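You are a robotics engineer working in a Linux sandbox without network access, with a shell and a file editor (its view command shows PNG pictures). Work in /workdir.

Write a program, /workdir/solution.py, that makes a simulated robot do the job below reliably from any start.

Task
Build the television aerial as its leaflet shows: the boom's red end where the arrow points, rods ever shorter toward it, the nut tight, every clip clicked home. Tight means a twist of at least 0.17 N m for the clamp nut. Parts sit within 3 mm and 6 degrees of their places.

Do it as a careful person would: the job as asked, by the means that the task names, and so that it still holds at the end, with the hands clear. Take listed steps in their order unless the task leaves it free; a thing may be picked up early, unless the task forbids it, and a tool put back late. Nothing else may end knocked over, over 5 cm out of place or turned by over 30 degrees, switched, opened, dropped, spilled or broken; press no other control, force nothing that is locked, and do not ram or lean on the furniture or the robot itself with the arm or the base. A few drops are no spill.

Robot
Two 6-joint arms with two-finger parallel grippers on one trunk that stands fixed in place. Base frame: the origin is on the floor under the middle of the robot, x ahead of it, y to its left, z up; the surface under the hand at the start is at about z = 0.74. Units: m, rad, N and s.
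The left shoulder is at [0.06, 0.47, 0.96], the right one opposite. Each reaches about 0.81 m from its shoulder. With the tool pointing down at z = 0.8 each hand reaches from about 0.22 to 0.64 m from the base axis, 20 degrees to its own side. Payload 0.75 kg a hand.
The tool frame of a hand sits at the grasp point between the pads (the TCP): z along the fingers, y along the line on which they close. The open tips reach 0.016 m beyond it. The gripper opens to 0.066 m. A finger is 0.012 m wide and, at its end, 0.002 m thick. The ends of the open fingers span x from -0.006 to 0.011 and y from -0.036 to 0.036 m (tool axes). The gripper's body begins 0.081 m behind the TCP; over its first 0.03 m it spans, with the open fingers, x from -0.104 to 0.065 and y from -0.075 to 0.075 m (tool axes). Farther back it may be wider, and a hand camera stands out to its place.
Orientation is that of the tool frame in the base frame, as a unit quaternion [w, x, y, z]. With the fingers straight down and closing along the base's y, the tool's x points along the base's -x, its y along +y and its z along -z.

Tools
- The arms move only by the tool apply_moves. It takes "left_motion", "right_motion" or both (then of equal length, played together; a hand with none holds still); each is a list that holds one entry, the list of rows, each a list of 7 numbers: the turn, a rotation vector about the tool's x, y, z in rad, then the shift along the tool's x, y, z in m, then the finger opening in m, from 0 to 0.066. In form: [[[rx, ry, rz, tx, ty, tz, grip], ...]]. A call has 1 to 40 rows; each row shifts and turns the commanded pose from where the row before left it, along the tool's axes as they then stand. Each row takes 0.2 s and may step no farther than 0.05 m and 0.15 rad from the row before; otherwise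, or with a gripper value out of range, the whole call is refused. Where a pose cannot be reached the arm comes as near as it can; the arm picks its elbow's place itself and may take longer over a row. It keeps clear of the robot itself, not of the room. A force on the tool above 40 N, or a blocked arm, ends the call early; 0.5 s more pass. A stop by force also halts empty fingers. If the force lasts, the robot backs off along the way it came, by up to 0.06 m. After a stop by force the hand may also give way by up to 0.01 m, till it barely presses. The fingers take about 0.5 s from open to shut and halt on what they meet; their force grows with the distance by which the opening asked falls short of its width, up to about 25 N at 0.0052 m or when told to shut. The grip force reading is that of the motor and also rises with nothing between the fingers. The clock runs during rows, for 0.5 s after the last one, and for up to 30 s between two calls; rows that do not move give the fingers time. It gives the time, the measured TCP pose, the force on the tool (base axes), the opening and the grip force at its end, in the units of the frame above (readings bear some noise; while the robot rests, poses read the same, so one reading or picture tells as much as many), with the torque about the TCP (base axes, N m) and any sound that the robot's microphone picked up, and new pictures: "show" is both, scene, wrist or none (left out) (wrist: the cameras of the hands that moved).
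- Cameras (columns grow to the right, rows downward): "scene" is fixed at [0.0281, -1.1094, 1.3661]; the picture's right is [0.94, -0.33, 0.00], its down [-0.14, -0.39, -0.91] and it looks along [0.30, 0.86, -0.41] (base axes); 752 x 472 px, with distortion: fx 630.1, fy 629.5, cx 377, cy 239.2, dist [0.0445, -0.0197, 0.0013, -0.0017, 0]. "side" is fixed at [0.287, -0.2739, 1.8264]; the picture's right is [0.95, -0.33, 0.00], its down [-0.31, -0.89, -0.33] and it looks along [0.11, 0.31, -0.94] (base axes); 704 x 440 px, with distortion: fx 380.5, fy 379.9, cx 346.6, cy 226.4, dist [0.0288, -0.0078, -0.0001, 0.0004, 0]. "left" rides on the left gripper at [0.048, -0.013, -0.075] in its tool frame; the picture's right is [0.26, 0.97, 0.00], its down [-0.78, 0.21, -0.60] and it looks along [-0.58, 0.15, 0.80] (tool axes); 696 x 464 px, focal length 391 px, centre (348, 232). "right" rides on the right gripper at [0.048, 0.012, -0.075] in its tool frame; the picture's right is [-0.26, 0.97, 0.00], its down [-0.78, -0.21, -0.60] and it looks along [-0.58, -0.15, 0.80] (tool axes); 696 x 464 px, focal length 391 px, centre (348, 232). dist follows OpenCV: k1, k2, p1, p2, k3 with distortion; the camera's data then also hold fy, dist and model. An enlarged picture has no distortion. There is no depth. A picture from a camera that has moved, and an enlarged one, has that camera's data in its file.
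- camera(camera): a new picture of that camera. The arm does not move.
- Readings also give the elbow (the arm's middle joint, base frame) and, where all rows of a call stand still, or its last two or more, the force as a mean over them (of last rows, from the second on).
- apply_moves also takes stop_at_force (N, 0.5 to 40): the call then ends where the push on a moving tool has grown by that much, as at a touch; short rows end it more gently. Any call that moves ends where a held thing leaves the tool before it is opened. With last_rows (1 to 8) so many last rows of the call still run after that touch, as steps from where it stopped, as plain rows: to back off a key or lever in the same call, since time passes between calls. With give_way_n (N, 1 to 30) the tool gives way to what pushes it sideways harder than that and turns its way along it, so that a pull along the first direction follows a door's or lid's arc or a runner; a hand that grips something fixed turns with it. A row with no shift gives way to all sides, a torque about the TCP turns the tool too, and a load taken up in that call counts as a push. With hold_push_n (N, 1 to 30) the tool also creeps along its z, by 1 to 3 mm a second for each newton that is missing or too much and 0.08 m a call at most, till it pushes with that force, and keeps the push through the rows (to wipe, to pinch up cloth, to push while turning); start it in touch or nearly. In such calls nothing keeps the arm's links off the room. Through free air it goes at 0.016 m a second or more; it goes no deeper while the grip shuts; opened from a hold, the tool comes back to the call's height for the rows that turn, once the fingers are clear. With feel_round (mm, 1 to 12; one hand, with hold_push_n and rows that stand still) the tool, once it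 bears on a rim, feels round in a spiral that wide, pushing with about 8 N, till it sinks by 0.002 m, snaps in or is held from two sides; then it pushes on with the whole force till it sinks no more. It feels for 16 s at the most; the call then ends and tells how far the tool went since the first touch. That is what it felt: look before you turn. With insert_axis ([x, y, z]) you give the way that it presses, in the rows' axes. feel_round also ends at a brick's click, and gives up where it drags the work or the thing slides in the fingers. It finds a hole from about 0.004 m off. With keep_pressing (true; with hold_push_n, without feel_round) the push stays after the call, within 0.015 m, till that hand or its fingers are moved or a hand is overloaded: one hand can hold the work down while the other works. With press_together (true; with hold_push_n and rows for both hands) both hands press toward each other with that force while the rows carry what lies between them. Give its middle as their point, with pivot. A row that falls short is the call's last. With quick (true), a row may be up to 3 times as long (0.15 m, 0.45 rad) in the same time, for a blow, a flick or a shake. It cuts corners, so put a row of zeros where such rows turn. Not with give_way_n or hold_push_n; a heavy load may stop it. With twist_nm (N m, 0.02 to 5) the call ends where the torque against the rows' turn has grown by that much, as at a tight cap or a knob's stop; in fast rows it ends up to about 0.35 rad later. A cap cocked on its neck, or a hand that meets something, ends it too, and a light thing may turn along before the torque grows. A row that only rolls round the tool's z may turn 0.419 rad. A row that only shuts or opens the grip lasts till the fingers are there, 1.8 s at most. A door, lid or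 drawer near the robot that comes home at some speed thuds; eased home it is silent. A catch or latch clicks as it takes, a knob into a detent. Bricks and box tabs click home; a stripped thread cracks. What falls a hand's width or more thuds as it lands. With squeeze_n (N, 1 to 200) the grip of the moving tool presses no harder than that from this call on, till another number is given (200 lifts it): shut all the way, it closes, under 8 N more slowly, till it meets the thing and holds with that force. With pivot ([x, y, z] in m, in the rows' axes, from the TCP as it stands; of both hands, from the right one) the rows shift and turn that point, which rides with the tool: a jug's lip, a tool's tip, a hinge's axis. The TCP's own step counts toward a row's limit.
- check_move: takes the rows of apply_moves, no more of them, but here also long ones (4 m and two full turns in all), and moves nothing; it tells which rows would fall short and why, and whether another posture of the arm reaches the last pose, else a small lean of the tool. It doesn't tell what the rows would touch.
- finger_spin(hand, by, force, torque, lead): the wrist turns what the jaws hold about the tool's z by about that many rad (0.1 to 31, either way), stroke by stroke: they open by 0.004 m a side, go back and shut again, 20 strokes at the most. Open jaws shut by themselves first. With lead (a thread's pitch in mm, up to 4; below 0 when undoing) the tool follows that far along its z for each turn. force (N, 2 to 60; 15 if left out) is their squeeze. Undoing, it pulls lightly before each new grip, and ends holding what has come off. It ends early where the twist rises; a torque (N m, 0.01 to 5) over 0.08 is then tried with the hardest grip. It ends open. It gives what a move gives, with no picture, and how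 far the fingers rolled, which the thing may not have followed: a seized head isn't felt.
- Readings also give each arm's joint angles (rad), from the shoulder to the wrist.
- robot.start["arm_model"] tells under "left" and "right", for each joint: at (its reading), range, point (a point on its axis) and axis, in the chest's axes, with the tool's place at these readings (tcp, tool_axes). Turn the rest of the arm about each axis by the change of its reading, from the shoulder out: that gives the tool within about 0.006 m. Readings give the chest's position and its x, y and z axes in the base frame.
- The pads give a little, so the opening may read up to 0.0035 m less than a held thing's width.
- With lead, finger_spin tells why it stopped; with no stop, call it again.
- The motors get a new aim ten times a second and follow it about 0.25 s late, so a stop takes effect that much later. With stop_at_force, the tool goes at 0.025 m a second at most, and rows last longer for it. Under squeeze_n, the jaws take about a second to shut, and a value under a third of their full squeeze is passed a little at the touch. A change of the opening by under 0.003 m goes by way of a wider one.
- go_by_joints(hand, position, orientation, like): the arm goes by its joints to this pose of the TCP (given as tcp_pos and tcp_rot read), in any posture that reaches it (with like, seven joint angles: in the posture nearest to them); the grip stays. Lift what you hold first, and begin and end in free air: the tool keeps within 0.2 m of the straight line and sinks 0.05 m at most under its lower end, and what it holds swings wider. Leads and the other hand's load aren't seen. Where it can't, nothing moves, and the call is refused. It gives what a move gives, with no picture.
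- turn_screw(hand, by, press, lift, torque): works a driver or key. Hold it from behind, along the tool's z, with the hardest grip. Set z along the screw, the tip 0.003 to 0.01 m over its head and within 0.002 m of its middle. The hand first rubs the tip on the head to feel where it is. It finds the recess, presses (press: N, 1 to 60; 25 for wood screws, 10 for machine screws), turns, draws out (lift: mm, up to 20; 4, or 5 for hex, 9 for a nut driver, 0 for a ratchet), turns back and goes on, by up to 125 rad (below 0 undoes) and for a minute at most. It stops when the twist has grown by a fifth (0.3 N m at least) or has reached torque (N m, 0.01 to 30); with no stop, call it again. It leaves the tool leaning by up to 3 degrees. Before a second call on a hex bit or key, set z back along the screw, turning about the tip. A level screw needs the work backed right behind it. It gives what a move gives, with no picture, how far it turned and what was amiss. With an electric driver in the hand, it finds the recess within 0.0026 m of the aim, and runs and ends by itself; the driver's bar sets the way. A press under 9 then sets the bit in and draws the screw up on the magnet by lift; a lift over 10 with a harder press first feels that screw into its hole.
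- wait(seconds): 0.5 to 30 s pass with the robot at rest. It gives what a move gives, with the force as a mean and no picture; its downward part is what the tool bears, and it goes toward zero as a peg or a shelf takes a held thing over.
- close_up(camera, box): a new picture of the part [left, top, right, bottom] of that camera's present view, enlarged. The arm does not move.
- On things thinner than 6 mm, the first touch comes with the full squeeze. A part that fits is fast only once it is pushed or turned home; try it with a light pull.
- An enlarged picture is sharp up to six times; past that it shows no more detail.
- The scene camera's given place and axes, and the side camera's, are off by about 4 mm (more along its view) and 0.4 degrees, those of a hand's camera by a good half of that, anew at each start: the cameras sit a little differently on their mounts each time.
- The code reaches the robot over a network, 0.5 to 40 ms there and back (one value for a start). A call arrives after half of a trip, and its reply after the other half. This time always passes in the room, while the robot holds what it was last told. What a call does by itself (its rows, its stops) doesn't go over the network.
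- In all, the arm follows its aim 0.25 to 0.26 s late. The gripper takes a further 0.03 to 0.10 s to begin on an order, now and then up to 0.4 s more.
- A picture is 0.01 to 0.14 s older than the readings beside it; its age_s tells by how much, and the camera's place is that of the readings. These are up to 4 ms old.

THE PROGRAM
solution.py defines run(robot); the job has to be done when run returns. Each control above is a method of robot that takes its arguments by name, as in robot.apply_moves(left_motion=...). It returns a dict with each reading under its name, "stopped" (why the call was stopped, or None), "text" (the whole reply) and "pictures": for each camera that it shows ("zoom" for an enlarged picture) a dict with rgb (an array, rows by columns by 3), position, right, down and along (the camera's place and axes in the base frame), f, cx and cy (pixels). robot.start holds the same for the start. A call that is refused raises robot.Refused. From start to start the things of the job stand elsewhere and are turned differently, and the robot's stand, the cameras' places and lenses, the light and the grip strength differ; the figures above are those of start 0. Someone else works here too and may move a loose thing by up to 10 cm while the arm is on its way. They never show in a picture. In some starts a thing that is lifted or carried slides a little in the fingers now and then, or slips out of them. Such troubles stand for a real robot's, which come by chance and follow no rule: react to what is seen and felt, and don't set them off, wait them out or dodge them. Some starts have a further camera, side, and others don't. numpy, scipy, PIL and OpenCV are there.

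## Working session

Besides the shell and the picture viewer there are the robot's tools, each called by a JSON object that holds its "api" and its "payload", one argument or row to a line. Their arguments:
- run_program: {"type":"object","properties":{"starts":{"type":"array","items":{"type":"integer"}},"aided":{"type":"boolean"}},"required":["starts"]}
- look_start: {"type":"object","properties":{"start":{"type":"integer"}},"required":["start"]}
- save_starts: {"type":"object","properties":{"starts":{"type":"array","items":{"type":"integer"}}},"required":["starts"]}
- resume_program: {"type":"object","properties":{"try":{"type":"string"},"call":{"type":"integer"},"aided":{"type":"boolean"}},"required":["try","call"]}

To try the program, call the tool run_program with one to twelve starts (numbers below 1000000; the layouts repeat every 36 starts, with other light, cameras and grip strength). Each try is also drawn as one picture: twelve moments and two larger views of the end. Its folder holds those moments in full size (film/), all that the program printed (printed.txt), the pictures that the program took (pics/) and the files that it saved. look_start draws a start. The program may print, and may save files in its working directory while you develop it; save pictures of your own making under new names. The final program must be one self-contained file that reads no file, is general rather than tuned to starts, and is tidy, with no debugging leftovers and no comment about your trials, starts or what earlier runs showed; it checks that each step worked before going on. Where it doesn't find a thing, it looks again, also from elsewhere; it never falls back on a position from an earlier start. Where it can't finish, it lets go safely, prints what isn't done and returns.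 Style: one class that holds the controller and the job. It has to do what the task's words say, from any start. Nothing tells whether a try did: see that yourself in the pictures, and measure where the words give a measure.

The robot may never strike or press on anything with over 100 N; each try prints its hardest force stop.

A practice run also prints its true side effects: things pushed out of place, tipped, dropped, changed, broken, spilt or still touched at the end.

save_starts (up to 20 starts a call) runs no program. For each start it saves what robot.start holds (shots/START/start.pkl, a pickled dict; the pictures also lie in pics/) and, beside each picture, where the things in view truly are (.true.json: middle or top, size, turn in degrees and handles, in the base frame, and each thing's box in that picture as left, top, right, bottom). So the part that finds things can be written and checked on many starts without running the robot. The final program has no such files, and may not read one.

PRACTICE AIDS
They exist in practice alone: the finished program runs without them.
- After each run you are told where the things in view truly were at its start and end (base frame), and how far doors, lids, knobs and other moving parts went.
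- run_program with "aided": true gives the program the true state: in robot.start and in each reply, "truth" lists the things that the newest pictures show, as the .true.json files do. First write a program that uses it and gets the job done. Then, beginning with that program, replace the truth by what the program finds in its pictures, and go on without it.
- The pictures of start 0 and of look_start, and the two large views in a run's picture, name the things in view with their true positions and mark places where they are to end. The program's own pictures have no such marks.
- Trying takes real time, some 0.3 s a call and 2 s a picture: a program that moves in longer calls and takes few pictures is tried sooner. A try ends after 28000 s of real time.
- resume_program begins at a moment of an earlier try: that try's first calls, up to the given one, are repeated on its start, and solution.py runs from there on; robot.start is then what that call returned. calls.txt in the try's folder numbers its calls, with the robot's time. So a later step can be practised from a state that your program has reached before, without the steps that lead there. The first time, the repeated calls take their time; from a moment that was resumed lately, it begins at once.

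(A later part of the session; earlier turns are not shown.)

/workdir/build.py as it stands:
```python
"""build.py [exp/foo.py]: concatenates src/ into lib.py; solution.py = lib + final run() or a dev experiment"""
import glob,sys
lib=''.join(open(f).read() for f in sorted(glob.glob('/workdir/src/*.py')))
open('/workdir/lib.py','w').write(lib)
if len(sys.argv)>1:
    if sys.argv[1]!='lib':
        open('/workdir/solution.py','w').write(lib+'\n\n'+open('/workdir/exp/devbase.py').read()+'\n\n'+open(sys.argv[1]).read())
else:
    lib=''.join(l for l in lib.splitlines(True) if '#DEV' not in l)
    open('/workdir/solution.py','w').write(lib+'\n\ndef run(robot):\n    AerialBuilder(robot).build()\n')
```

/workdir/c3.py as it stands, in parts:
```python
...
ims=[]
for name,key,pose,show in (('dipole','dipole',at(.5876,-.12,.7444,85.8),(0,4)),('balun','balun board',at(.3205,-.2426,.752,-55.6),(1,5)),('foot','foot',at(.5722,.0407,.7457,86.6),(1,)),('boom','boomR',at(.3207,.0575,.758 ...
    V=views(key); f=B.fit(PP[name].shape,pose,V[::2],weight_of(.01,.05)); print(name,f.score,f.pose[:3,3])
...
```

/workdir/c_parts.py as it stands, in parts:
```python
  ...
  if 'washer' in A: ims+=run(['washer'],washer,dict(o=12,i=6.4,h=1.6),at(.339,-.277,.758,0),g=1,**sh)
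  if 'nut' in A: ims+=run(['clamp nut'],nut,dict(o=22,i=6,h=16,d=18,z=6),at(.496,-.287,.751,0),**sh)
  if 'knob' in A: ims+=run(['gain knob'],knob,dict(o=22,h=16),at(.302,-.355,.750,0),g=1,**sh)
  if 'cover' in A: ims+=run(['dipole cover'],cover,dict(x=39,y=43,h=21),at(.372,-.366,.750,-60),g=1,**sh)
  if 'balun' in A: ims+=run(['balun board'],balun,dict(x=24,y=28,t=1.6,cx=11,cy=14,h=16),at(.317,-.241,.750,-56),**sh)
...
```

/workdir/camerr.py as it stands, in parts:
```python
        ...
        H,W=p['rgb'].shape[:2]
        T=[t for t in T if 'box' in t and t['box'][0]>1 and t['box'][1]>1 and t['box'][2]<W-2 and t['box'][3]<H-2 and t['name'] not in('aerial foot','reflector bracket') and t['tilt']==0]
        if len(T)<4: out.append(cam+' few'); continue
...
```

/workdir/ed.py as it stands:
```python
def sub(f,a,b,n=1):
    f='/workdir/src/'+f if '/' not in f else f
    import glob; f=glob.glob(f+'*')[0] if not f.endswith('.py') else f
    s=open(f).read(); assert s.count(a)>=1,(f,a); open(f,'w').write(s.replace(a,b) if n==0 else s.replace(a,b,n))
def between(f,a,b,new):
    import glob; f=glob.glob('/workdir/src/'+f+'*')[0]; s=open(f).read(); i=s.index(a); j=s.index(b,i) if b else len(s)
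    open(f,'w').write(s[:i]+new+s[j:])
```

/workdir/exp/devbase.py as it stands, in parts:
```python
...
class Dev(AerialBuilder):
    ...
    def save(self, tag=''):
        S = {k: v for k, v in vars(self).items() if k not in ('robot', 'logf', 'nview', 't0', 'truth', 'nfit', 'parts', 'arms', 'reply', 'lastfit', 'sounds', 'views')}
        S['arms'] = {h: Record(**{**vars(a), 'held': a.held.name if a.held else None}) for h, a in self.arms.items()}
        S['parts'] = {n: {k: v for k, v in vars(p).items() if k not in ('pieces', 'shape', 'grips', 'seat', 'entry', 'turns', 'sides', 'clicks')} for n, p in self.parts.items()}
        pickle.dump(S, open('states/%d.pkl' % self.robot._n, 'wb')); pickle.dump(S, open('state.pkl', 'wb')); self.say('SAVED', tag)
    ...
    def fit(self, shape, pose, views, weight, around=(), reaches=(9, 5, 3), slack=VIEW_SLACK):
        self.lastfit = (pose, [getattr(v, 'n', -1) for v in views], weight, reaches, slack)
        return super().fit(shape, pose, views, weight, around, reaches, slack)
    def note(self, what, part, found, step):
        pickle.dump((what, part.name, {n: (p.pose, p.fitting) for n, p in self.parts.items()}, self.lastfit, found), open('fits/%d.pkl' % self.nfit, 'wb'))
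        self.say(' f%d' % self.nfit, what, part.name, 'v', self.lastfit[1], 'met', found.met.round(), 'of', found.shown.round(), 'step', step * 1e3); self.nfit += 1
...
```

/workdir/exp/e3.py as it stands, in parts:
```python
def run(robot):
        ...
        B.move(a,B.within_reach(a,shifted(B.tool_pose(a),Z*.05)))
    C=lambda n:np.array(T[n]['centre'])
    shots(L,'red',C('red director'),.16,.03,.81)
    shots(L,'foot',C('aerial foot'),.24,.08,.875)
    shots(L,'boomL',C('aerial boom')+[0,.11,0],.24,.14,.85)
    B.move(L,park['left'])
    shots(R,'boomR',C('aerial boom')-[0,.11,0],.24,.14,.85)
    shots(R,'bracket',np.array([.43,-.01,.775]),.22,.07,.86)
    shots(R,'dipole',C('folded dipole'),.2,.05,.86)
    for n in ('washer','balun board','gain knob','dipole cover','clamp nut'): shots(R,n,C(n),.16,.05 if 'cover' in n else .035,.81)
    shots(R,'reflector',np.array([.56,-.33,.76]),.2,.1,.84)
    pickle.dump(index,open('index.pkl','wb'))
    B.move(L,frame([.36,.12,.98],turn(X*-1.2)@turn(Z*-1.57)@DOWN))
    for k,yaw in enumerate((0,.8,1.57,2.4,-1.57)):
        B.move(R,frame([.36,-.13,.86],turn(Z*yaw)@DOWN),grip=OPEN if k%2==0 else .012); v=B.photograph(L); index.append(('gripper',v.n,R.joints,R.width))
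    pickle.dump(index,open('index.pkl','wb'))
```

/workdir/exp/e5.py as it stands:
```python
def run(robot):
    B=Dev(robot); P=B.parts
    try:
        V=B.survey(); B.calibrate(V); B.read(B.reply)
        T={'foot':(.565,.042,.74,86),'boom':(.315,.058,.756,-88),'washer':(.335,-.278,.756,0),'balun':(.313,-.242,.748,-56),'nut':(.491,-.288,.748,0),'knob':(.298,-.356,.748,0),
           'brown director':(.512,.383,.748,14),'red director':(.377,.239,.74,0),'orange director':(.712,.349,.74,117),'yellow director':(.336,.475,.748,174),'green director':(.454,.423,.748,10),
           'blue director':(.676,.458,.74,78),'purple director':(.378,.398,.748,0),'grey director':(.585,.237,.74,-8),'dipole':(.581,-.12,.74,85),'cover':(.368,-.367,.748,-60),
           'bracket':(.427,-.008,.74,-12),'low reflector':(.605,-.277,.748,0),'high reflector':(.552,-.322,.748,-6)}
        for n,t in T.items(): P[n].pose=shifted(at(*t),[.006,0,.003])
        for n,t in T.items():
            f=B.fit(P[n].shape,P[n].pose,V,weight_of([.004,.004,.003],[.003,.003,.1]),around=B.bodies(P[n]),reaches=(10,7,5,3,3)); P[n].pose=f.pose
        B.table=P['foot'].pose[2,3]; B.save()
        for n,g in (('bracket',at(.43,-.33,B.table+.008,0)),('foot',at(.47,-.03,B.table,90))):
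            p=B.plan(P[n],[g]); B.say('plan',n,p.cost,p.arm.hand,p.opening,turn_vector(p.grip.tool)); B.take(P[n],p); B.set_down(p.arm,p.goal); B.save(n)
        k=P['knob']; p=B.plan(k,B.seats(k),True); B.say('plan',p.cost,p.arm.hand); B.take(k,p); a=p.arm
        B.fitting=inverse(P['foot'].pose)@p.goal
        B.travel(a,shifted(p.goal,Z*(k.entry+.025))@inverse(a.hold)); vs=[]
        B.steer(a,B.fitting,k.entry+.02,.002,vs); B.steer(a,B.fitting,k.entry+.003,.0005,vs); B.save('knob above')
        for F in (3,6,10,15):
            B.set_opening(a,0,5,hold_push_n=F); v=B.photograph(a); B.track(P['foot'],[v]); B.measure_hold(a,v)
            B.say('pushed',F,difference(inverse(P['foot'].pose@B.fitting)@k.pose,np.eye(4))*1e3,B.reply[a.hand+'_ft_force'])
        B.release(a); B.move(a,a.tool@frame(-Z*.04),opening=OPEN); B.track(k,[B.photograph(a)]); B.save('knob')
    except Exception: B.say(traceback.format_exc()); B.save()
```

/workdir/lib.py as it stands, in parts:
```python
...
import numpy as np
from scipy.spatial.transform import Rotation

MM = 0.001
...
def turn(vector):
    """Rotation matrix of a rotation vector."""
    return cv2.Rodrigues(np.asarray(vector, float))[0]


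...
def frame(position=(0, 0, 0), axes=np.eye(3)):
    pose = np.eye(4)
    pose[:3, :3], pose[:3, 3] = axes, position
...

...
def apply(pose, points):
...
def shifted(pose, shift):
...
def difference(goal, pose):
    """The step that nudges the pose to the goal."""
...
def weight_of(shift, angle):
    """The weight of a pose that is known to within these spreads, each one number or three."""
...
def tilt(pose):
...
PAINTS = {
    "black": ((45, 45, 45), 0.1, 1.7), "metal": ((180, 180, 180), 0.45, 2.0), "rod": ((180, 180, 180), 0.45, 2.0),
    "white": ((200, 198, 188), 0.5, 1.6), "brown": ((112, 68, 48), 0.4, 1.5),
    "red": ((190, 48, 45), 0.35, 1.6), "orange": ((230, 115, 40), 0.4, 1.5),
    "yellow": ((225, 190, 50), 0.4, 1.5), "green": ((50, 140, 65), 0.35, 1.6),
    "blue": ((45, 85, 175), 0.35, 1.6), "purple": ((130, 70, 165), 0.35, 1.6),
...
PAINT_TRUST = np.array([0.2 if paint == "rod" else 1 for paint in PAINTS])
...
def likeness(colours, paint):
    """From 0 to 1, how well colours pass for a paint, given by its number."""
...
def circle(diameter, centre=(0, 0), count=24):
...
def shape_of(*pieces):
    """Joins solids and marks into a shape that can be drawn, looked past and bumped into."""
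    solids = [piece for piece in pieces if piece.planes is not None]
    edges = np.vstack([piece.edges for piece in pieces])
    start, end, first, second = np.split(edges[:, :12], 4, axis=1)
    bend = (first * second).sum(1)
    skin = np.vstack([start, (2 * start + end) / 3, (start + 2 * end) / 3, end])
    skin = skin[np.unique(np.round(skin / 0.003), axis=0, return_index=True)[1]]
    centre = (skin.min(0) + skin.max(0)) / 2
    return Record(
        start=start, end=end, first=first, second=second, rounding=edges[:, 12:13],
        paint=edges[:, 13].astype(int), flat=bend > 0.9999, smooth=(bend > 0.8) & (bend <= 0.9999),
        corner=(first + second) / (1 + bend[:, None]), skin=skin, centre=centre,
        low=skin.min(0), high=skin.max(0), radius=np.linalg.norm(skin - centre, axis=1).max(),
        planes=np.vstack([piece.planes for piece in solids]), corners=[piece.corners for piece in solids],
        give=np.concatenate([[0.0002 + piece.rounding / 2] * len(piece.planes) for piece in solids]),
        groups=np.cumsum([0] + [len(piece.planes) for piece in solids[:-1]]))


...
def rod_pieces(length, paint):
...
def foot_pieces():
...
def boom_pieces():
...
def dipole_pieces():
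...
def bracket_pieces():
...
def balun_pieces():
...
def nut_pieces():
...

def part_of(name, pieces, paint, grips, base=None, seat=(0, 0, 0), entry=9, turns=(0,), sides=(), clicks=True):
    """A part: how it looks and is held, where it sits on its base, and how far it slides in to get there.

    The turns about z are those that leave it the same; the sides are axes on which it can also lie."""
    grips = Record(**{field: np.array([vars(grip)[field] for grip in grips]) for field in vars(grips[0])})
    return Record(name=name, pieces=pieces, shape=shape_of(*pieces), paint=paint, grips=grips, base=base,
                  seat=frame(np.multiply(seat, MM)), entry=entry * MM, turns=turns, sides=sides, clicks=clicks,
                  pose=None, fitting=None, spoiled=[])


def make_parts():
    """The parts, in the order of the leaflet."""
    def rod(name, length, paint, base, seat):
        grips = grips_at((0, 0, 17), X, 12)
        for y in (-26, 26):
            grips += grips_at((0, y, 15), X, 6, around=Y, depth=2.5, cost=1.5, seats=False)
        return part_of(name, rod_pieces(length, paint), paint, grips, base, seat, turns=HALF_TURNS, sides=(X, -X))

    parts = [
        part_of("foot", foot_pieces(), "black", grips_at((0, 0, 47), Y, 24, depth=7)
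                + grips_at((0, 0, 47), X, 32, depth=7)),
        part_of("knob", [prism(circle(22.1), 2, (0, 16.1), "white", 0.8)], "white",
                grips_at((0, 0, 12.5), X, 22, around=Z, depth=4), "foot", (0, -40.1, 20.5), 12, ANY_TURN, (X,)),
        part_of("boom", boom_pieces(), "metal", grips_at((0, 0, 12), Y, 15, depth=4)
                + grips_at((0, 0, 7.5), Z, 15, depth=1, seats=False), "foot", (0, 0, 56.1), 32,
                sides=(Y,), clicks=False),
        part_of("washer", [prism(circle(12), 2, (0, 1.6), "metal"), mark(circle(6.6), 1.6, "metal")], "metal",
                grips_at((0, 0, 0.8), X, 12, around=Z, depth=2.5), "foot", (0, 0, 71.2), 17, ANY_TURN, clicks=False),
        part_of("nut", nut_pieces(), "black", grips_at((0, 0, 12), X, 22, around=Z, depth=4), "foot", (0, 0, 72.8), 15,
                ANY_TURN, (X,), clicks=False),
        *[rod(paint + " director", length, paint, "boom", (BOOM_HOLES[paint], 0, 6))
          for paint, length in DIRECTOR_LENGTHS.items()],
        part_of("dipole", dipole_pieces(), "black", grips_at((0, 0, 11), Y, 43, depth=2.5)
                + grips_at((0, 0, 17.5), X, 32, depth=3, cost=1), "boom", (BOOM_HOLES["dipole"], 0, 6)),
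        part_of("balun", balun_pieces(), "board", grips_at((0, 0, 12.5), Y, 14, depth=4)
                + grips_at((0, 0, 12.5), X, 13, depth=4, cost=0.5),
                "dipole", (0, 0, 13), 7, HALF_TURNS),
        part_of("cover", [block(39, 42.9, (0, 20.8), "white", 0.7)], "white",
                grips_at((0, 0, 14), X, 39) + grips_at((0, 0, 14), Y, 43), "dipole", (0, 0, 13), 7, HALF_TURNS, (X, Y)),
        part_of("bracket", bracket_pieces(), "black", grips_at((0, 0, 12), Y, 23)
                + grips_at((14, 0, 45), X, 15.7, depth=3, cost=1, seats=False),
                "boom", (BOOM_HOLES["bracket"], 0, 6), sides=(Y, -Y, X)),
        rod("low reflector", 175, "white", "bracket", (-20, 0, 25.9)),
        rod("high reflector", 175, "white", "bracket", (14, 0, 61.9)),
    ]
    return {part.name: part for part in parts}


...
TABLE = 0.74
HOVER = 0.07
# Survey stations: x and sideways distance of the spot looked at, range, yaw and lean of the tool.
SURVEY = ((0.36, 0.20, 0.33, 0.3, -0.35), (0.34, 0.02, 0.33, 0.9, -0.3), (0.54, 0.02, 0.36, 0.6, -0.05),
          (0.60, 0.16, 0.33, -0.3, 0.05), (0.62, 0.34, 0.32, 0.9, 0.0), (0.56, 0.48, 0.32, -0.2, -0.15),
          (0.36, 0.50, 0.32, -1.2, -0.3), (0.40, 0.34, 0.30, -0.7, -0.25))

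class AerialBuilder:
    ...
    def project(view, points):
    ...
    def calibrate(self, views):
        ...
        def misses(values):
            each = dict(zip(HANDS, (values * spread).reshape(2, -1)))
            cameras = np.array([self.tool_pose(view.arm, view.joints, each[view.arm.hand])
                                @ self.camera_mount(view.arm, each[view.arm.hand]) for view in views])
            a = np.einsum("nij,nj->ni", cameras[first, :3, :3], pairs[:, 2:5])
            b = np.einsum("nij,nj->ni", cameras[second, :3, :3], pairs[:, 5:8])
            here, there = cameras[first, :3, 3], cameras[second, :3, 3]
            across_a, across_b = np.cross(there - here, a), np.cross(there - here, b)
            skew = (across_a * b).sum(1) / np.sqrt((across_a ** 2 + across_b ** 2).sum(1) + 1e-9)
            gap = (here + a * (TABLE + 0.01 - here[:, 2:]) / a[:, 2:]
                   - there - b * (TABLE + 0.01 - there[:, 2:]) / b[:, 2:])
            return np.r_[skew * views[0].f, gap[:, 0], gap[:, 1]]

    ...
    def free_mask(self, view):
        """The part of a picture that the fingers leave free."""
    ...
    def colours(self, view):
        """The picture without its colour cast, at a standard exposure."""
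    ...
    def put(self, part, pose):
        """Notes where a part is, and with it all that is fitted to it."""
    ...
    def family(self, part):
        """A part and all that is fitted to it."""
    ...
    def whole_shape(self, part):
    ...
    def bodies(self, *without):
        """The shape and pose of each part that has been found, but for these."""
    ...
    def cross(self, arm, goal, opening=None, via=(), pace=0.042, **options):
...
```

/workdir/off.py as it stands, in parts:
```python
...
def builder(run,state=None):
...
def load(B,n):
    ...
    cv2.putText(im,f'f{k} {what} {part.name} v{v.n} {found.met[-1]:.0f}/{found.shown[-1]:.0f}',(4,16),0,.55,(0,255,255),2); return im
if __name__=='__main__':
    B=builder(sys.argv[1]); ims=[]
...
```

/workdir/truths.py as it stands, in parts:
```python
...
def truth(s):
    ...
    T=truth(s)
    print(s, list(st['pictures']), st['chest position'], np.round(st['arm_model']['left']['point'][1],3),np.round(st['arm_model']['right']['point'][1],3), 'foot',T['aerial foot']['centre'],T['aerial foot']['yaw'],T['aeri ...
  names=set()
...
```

```bash
cd /workdir && cat > src/57_find.py <<'EOF'

    # ---------------------------------------------------------- finding parts

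    def plan_view(self, views, height):
        """The views merged into one picture of the bench from above, sharp at this height, and where it is known."""
        total, count = np.zeros((*BENCH.shape[:2], 3), np.float32), np.zeros(BENCH.shape[:2], np.float32)
        for view in views:
            pixels = np.float32(self.project(view, BENCH + Z * height))
            inside = cv2.erode(self.free_mask(view), np.ones((7, 7)), borderValue=0)
            weight = cv2.remap(cv2.blur(inside, (15, 15)) * (inside > 0), pixels, None, cv2.INTER_LINEAR) / 255
            weight = np.float32(weight / ((BENCH + Z * height - view.camera[:3, 3]) ** 2).sum(2) ** 2)
            total += weight[..., None] * cv2.remap(self.colours(view), pixels, None, cv2.INTER_LINEAR)
            count += weight
        return total / np.maximum(count, 1e-3)[..., None], count > 1

    def spots(self, part, pictures, taken):
        """Places where the paint of a part's landmark stands out, the most striking first."""
        size, best = part.landmark.size / CELL, np.zeros(BENCH.shape[:2], np.float32)
        for picture, known in pictures:
            like = likeness(picture, list(PAINTS).index(part.paint)) * known
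            blurred = cv2.GaussianBlur(np.log(picture + 20), None, size / 3)
            xx, yy, xy = (cv2.Sobel(blurred, -1, *order) * size ** 2 / 4 for order in ((2, 0), (0, 2), (1, 1)))
            blob = np.sqrt(np.maximum((xx * yy - xy ** 2).sum(2), 0))
            inner, outer = (cv2.GaussianBlur(like, None, size * share) for share in (0.3, 0.9))
            best = np.maximum(best, np.maximum(inner - outer, 0) + inner * np.minimum(blob, 0.6))
        best[taken] = 0
        peaks = np.argwhere((best == cv2.dilate(best, np.ones((9, 9)))) & (best > 0.05))
        return BENCH[tuple(peaks[np.argsort(-best[tuple(peaks.T)])].T)]

    def edge_maps(self, view, paint):
        """For each of eight directions, how near each pixel is to an edge of this paint that faces that way."""
        if "edges" not in view.cache:
            image = cv2.GaussianBlur(self.colours(view), None, 0.7)
            across, down = (cv2.Sobel(image, -1, *order) / 4 for order in ((1, 0), (0, 1)))
            a, b, c = ((first * second).mean(2) for first, second in ((across, across), (down, down), (across, down)))
            strength = np.hypot(a - b, 2 * c)
            merit = strength / (strength + image.mean(2) + 20)
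            angle = np.arctan2(2 * c, a - b)
            view.cache["edges"] = [np.uint8(255 * merit * np.maximum(np.cos(angle - step * np.pi / 4), 0) ** 2)
                                   for step in range(8)]
        if paint not in view.cache:
            like = cv2.dilate(likeness(self.colours(view), paint), np.ones((3, 3)))
            maps = [cv2.blur(cv2.dilate(np.uint8(edges * like), np.ones((3, 3))), (3, 3)) for edges in view.cache["edges"]]
            view.cache[paint] = np.where(self.free_mask(view), maps, BLANK).astype(np.uint8)
        return view.cache[paint]

    def scan(self, shape, poses, shifts, views):
        """How well the silhouette of a shape meets edges, at each of these poses with each of these shifts."""
        along = shape.end - shape.start
        lengths = np.linalg.norm(along, axis=1) * np.sqrt(PAINT_TRUST[shape.paint])
        edges = np.flatnonzero(lengths > 0.0012)
        middles, scores = (shape.start + shape.end)[edges] / 2, np.zeros((len(poses), len(shifts)))
        axes, places = poses[:, :3, :3], poses[:, :3, 3]
        for view in views:
            eyes = np.einsum("nji,nj->ni", axes, view.camera[:3, 3] - places)
            first, second = (eyes @ normals[edges].T > (normals[edges] * middles).sum(1)
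                             for normals in (shape.first, shape.second))
            which, edge = np.nonzero((first != second) | (first & shape.flat[edges]))
            points = np.einsum("nij,nj->ni", axes[which], middles[edge]) + places[which]
            pixels = self.project(view, points)
            run = self.project(view, points + np.einsum("nij,nj->ni", axes[which], along[edges[edge]]) * 0.1) - pixels
            weights = np.linalg.norm(run, axis=1) * 10 * np.sqrt(PAINT_TRUST[shape.paint[edges[edge]]])
            direction = np.round(np.arctan2(run[:, 0], -run[:, 1]) * 8 / np.pi).astype(int) % 8
            middle = np.median(points, axis=0)
            offsets = np.round(self.project(view, middle + shifts) - self.project(view, middle)).astype(int)
            inside = np.all((pixels + offsets.min(0) > 0) & (pixels + offsets.max(0) < view.size - 1), axis=1)
            width, height = view.size
            index = (direction * height + np.round(pixels[:, 1]).astype(int)) * width + np.round(pixels[:, 0]).astype(int)
            for paint in np.unique(shape.paint):
                chosen = np.flatnonzero(inside & (shape.paint[edges[edge]] == paint))
                values = self.edge_maps(view, paint).ravel()[index[chosen, None] + offsets @ [1, width]]
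                totals = csr_matrix((weights[chosen], (which[chosen], np.arange(len(chosen)))), (len(poses), len(chosen)))
                scores += totals @ (values - np.float32(BLANK))
        return scores / 255

    def best_views(self, views, point, count=4):
        """The views that show a point most clearly."""
        def worth(view):
            around = self.project(view, point + 0.015 * np.array([X, Y, -X, -Y, 0 * Z]))
            free = cv2.remap(self.free_mask(view), np.float32(around)[None], None, cv2.INTER_NEAREST).mean() / 255
            return free ** 2 / np.linalg.norm(point - view.camera[:3, 3]) * (free > 0.5)

        return [view for view in sorted(views, key=worth, reverse=True)[:count] if worth(view)]

    def guesses(self, part, shape, spot, views, floors):
        """The likeliest poses of a part with its landmark near a spot, with their scores."""
        step = min(0.005 / np.linalg.norm(shape.skin[:, :2] - part.landmark.point[:2], axis=1).max(), 0.2)
        poses = []
        for up in (Z, *part.sides):
            resting = turn(np.cross(up, Z) * np.pi / 2)
            lift = -(shape.skin @ resting[2]).min()
            span = 2 * np.pi / len(part.turns) if up[2] else 2 * np.pi
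            for angle in np.linspace(0, span, int(span / step) + 1, endpoint=False):
                axes = turn(Z * angle) @ resting
                poses.append(frame((spot - axes @ part.landmark.point) * [1, 1, 0] + Z * (self.table + lift), axes))
        reach = np.arange(-part.landmark.reach, part.landmark.reach + 0.001, 0.0025)
        shifts = np.array([(x, y, z) for x in reach for y in reach for z in floors])
        scores = self.scan(shape, np.array(poses), shifts, self.best_views(views, spot + Z * (self.table + 0.015), 3))
        found = []
        for index in np.argsort(-scores.max(1)):
            if all(np.linalg.norm(difference(poses[index], pose)[3:]) > 0.3 for _, pose in found):
                found.append((scores[index].max(), shifted(poses[index], shifts[scores[index].argmax()])))
                if len(found) == 4:
                    break
        return found

    def refine(self, part, shape, pose, views):
        """Fits a guess, lying level or aslant, and says how much of the pictures that explains."""
        around, results = self.bodies(*self.family(part)), []
        views = views if shape.radius > 0.1 else self.best_views(views, apply(pose, shape.centre), 5)
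        for lean, handicap in ((0.004, 1.1), (0.15, 1.0)):
            weight = weight_of(0.004, [lean, lean, 0.15])
            found = self.fit(shape, pose, views, weight, around, (6, 4, 3) if lean < 0.1 else (8, 6, 4, 3))
            found.merit = handicap * (found.met.sum() - 0.25 * found.shown.sum())
            results.append(found)
        return max(results, key=lambda found: found.merit)

    def find(self, parts, views, floors=(0, 0.008, 0.016)):
        """Looks for these parts in the views; each that is there gets its pose."""
        pictures = [self.plan_view(views, self.table + height) for height in (floors[0] + 0.01, floors[-1] + 0.008)]
        for part in parts:
            shape, taken = self.whole_shape(part), np.zeros(BENCH.shape[:2], bool)
            for other, pose in self.bodies(*self.family(part)):
                cells = np.round((apply(pose, other.skin)[:, :2] - BENCH[0, 0, :2]) / CELL).astype(int)
                taken[tuple(np.clip(cells, 0, np.subtract(taken.shape, 1)).T)] = True
            spots = self.spots(part, pictures, cv2.dilate(np.uint8(taken), np.ones((3, 3))) > 0)
            guesses = [guess for spot in spots[:part.landmark.tries] for guess in self.guesses(part, shape, spot, views, floors)]
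            guesses.sort(key=lambda guess: -guess[0])
            results = [self.refine(part, shape, pose, views) for score, pose in guesses[:6] if score > 0.4 * guesses[0][0]]
            best = max(results, key=lambda found: found.merit, default=None)
            self.found = (spots, guesses, results)  #DEV
            if best and best.score > 0.3:
                self.note('find', part, best, np.zeros(1))  #DEV
                self.put(part, best.pose)
EOF
python3 - <<'EOF'
from ed import *
sub('00','from scipy.spatial.transform','from scipy.sparse import csr_matrix\nfrom scipy.spatial.transform')
sub('10','HOVER = 0.07','''HOVER = 0.07
CELL = 0.002
BENCH = np.dstack(np.meshgrid(np.arange(0.2, 0.82, CELL), np.arange(-0.72, 0.72, CELL), 0, indexing="ij"))
# The value of an edge map where nothing can be seen: as good as a poor edge.
BLANK = 60''')
sub('10','''def part_of(name, pieces, paint, grips,''','''def landmark(paint, point, size, reach=5, tries=8):
    """The patch of paint by which a part is spotted, how far off that may be, and how many spots to try."""
    return Record(paint=list(PAINTS).index(paint), point=np.multiply(point, MM), size=size * MM, reach=reach * MM,
                  tries=tries)


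def part_of(name, pieces, spotted_by, grips,''')
sub('10','paint=paint, grips=grips, base=base','landmark=spotted_by, grips=grips, base=base')
sub('10','''        return part_of(name, rod_pieces(length, paint), paint, grips,''','''        spotted_by = landmark(paint, (0, 0, 14), 16, tries=30 if paint in ("grey", "white") else 8)
        return part_of(name, rod_pieces(length, paint), spotted_by, grips,''')
sub('10','foot_pieces(), "black"','foot_pieces(), landmark("red", (59, -32, 18), 16, tries=12)')
sub('10','0.8)], "white",','0.8)], landmark("white", (0, 0, 10), 22, tries=16),')
sub('10','boom_pieces(), "metal"','boom_pieces(), landmark("red", (219, 0, 8), 12, tries=12)')
sub('10','1.6, "metal")], "metal",','1.6, "metal")], landmark("metal", (0, 0, 1), 11, tries=40),')
sub('10','nut_pieces(), "black"','nut_pieces(), landmark("black", (0, 0, 10), 22)')
sub('10','dipole_pieces(), "black"','dipole_pieces(), landmark("black", (0, 0, 14), 40)')
sub('10','balun_pieces(), "board"','balun_pieces(), landmark("board", (0, 0, 2), 26, reach=7.5)')
sub('10','"white", 0.7)], "white",','"white", 0.7)], landmark("white", (0, 0, 14), 40, reach=7.5),')
sub('10','bracket_pieces(), "black"','bracket_pieces(), landmark("black", (3, 0, 20), 28, reach=12.5)')
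sub('57','list(PAINTS).index(part.paint)','part.landmark.paint')
sub('exp/devbase.py',"'pieces', 'shape',","'pieces', 'shape', 'landmark', 'paint',")
EOF
python3 build.py lib; cat > tfind.py <<'EOF'
from off import *
from truths import truth
NAMES={'foot':'aerial foot','boom':'aerial boom','knob':'gain knob','nut':'clamp nut','dipole':'folded dipole','balun':'balun board','cover':'dipole cover','bracket':'reflector bracket'}
ORDER=['foot','boom','dipole','bracket','nut','balun','cover','knob']+[c+' director' for c in 'red orange yellow green blue purple brown'.split()]+['low reflector','high reflector','grey director','washer']
def mid(p): return apply(p.pose,p.shape.centre)
def test(s,only=None,verbose=False):
    B=builder(f'runs/018_start{s}'); V=[load(B,n) for n in range(16)]; T=truth(s); B.note=lambda *a:None; out=[]; off=np.zeros(3); t0=time.time()
    pv=B.plan_view; C={}
    B.plan_view=lambda v,h:C.setdefault(round(h,4),None) or C.__setitem__(round(h,4),pv(v,h)) or C[round(h,4)]
    for n in ORDER:
        p=B.parts[n]; t=time.time(); B.find([p],V); sp,gs,rs=B.found; tr=T.get(NAMES.get(n,n))
        rs=sorted(rs,key=lambda f:-f.merit); b=rs[0] if rs else None
        if n=='foot': B.table=p.pose[2,3]; off=mid(p)-tr['centre']
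        err=np.linalg.norm(mid(p)-off-tr['centre'])*1e3 if tr and p.pose is not None else -1
        rank=np.argmin(np.linalg.norm(sp[:,:2]-apply(p.pose,p.landmark.point)[:2],axis=1)) if p.pose is not None else -1
        dt=np.degrees(tilt(p.pose))-tr['tilt'] if tr and p.pose is not None else 0
        other=max([f.score for f in rs if np.linalg.norm(f.pose[:3,3]-b.pose[:3,3])>.03],default=0)
        bad=p.pose is None or err>3 or abs(dt)>5 or b.score<.4 or other>.35 or rank>=p.landmark.tries*.6
        if bad or verbose: out.append(f"  {n}: err {err:.1f} tilt {tr['tilt'] if tr else '?'}{dt:+.0f} score {b.score if b else 0:.2f} other {other:.2f} rank {rank} truerank {np.argmin(np.linalg.norm(sp[:,:2]-(tr['centre']+off)[:2],axis=1)) if tr else '?'} t {time.time()-t:.1f}")
    print(s,'off',off*1e3,'t %.0f'%(time.time()-t0)); print('\n'.join(out),flush=True)
    pic=np.uint8(np.clip(pv(V,B.table+.014)[0],0,255))[...,::-1].copy(); pic=cv2.resize(pic,None,fx=2,fy=2)
    for sh,po in B.bodies():
        for c in (apply(po,sh.skin)[::3,:2]-BENCH[0,0,:2])/CELL*2: cv2.circle(pic,(int(c[1]+1),int(c[0]+1)),0,(255,0,255))
    cv2.imwrite(f'tmp/plan{s}.png',pic[::-1,::-1]); pickle.dump((B.table,{n:p.pose for n,p in B.parts.items()}),open(f'tmp/found{s}.pkl','wb'))
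    return B,V
if __name__=='__main__':
    for s in sys.argv[1:]:
        if s!='v': test(int(s),verbose='v' in sys.argv)
EOF
export OMP_NUM_THREADS=1 OPENBLAS_NUM_THREADS=1; timeout 500 python3 tfind.py 1 v
```

```text
1 off [ 0.33 -0.46  0.89] t 15
  foot: err 0.0 tilt 0+0 score 0.69 other 0.00 rank 3 truerank 340 t 2.0
  boom: err 1.2 tilt 0+0 score 0.86 other 0.44 rank 4 truerank 193 t 4.5
  dipole: err 1.4 tilt 0+0 score 0.67 other 0.00 rank 0 truerank 0 t 0.8
  bracket: err -1.0 tilt ?+0 score 0.53 other 0.22 rank 5 truerank ? t 0.8
  nut: err 2.0 tilt 0+0 score 0.79 other 0.34 rank 0 truerank 0 t 0.3
  balun: err 1.6 tilt 20-2 score 0.33 other 0.00 rank 2 truerank 2 t 0.3
  cover: err 423.9 tilt 0+90 score 0.44 other 0.44 rank 4 truerank 91 t 0.2
  knob: err 768.3 tilt 28-28 score 0.58 other 0.67 rank 0 truerank 99 t 0.2
  red director: err 3.6 tilt 0+0 score 0.54 other 0.00 rank 2 truerank 2 t 0.6
  orange director: err 3.1 tilt 0+0 score 0.48 other 0.17 rank 1 truerank 1 t 0.6
  yellow director: err 3.1 tilt 0+0 score 0.50 other 0.21 rank 5 truerank 5 t 0.5
  green director: err 3.4 tilt 0+0 score 0.44 other 0.00 rank 0 truerank 0 t 0.3
  blue director: err 6.1 tilt 90-0 score 0.46 other 0.00 rank 0 truerank 0 t 0.2
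  purple director: err 3.0 tilt 0+0 score 0.45 other 0.00 rank 0 truerank 0 t 0.3
  brown director: err 4.2 tilt 0+0 score 0.47 other 0.00 rank 0 truerank 0 t 0.4
  low reflector: err -1.0 tilt ?+0 score 0.43 other 0.20 rank 15 truerank ? t 1.1
  high reflector: err -1.0 tilt ?+0 score 0.31 other 0.29 rank 13 truerank ? t 1.3
  grey director: err -1.0 tilt 0+0 score 0.29 other 0.00 rank -1 truerank 107 t 0.6
  washer: err 458.5 tilt 0+7 score 0.36 other 0.28 rank 1 truerank 111 t 0.2
```

View /workdir/tmp/plan1.png

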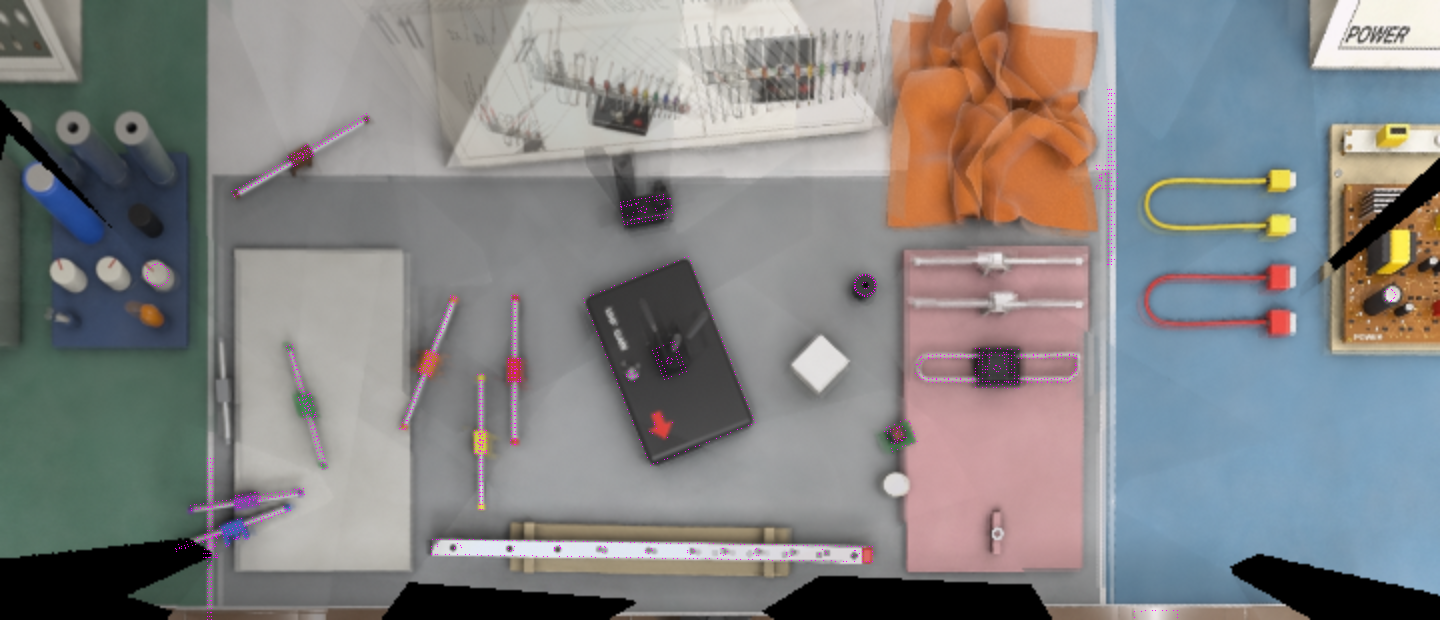

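```bash
cd /workdir && python3 - <<'EOF'
from ed import *
sub('05','''    skin = skin[np.unique(np.round(skin / 0.003), axis=0, return_index=True)[1]]
    centre = (skin.min(0) + skin.max(0)) / 2
''','''    low, high = skin.min(0), skin.max(0)
    centre = (low + high) / 2
    skin = skin[np.argsort(-np.linalg.norm(skin - centre, axis=1))]
    skin = skin[np.unique(np.round(skin / 0.003), axis=0, return_index=True)[1]]
''')
sub('05','low=skin.min(0), high=skin.max(0),','low=low, high=high,')
EOF
python3 build.py lib; cat > t2.py <<'EOF'
from tfind import *
R={}
for s in (1,3,5,6,7,8,10,11,12,13,14,15):
    B=builder(f'runs/018_start{s}'); V=[load(B,n) for n in range(16)]; T=truth(s); B.note=lambda *a:None
    f=B.parts['foot']; B.find([f],V); off=mid(f)-T['aerial foot']['centre']; B.table=f.pose[2,3]
    for n,p in B.parts.items():
        t=T.get(NAMES.get(n,n))
        if not t or n in('foot','boom','dipole','bracket','balun'): continue
        pt=np.array([*t['centre'][:2],t['foot_top_z'][1]-(.003 if t['tilt']>5 else 0)])+off
        if n=='washer': pt=pt+[0,.0046,0]
        cs=[cv2.remap(B.colours(v),np.float32(B.project(v,pt))[None,None],None,1)[0,0] for v in B.best_views(V,pt,4)]
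        R.setdefault(n,[]).append(np.median(cs,0))
    R.setdefault('table',[]).append(np.median(B.plan_view(V,B.table)[0][90:200,300:420].reshape(-1,3),0))
for n,c in R.items():
    c=np.array(c); l=np.log(c+8); sh=l.mean(1); hue=l-sh[:,None]
    print(n,np.median(c,0).round(),'shade',np.exp(np.percentile(sh,[0,10,90,100])-np.median(sh)),'hue sd',hue.std(0))
EOF
export OMP_NUM_THREADS=1 OPENBLAS_NUM_THREADS=1; python3 t2.py
```

```text
knob [235. 234. 227.] shade [0.93 0.95 1.09 1.09] hue sd [0.02 0.01 0.03]
washer [190. 177. 177.] shade [0.5  0.8  1.17 1.18] hue sd [0.05 0.03 0.02]
nut [26. 26. 26.] shade [0.6  0.63 2.7  3.89] hue sd [0.04 0.02 0.03]
red director [200.  62.  55.] shade [0.91 0.96 1.13 1.4 ] hue sd [0.15 0.07 0.08]
brown director [121.  84.  58.] shade [0.8  0.84 1.24 1.95] hue sd [0.12 0.01 0.11]
orange director [196. 113.  52.] shade [0.89 0.97 1.15 1.17] hue sd [0.17 0.03 0.19]
yellow director [230. 214.  74.] shade [0.7  0.77 1.09 1.1 ] hue sd [0.13 0.1  0.24]
green director [ 65. 144.  82.] shade [0.82 0.89 1.1  1.23] hue sd [0.06 0.07 0.02]
blue director [ 64.  97. 169.] shade [0.68 0.81 1.04 1.12] hue sd [0.13 0.02 0.14]
purple director [129.  80. 162.] shade [0.83 0.9  1.09 1.15] hue sd [0.02 0.11 0.1 ]
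grey director [142. 143. 145.] shade [0.77 0.9  1.08 1.12] hue sd [0. 0. 0.]
cover [237. 241. 242.] shade [0.94 0.95 1.07 1.11] hue sd [0.02 0.01 0.02]
table [130. 131. 131.] shade [0.92 0.92 1.13 1.13] hue sd [0. 0. 0.]
```

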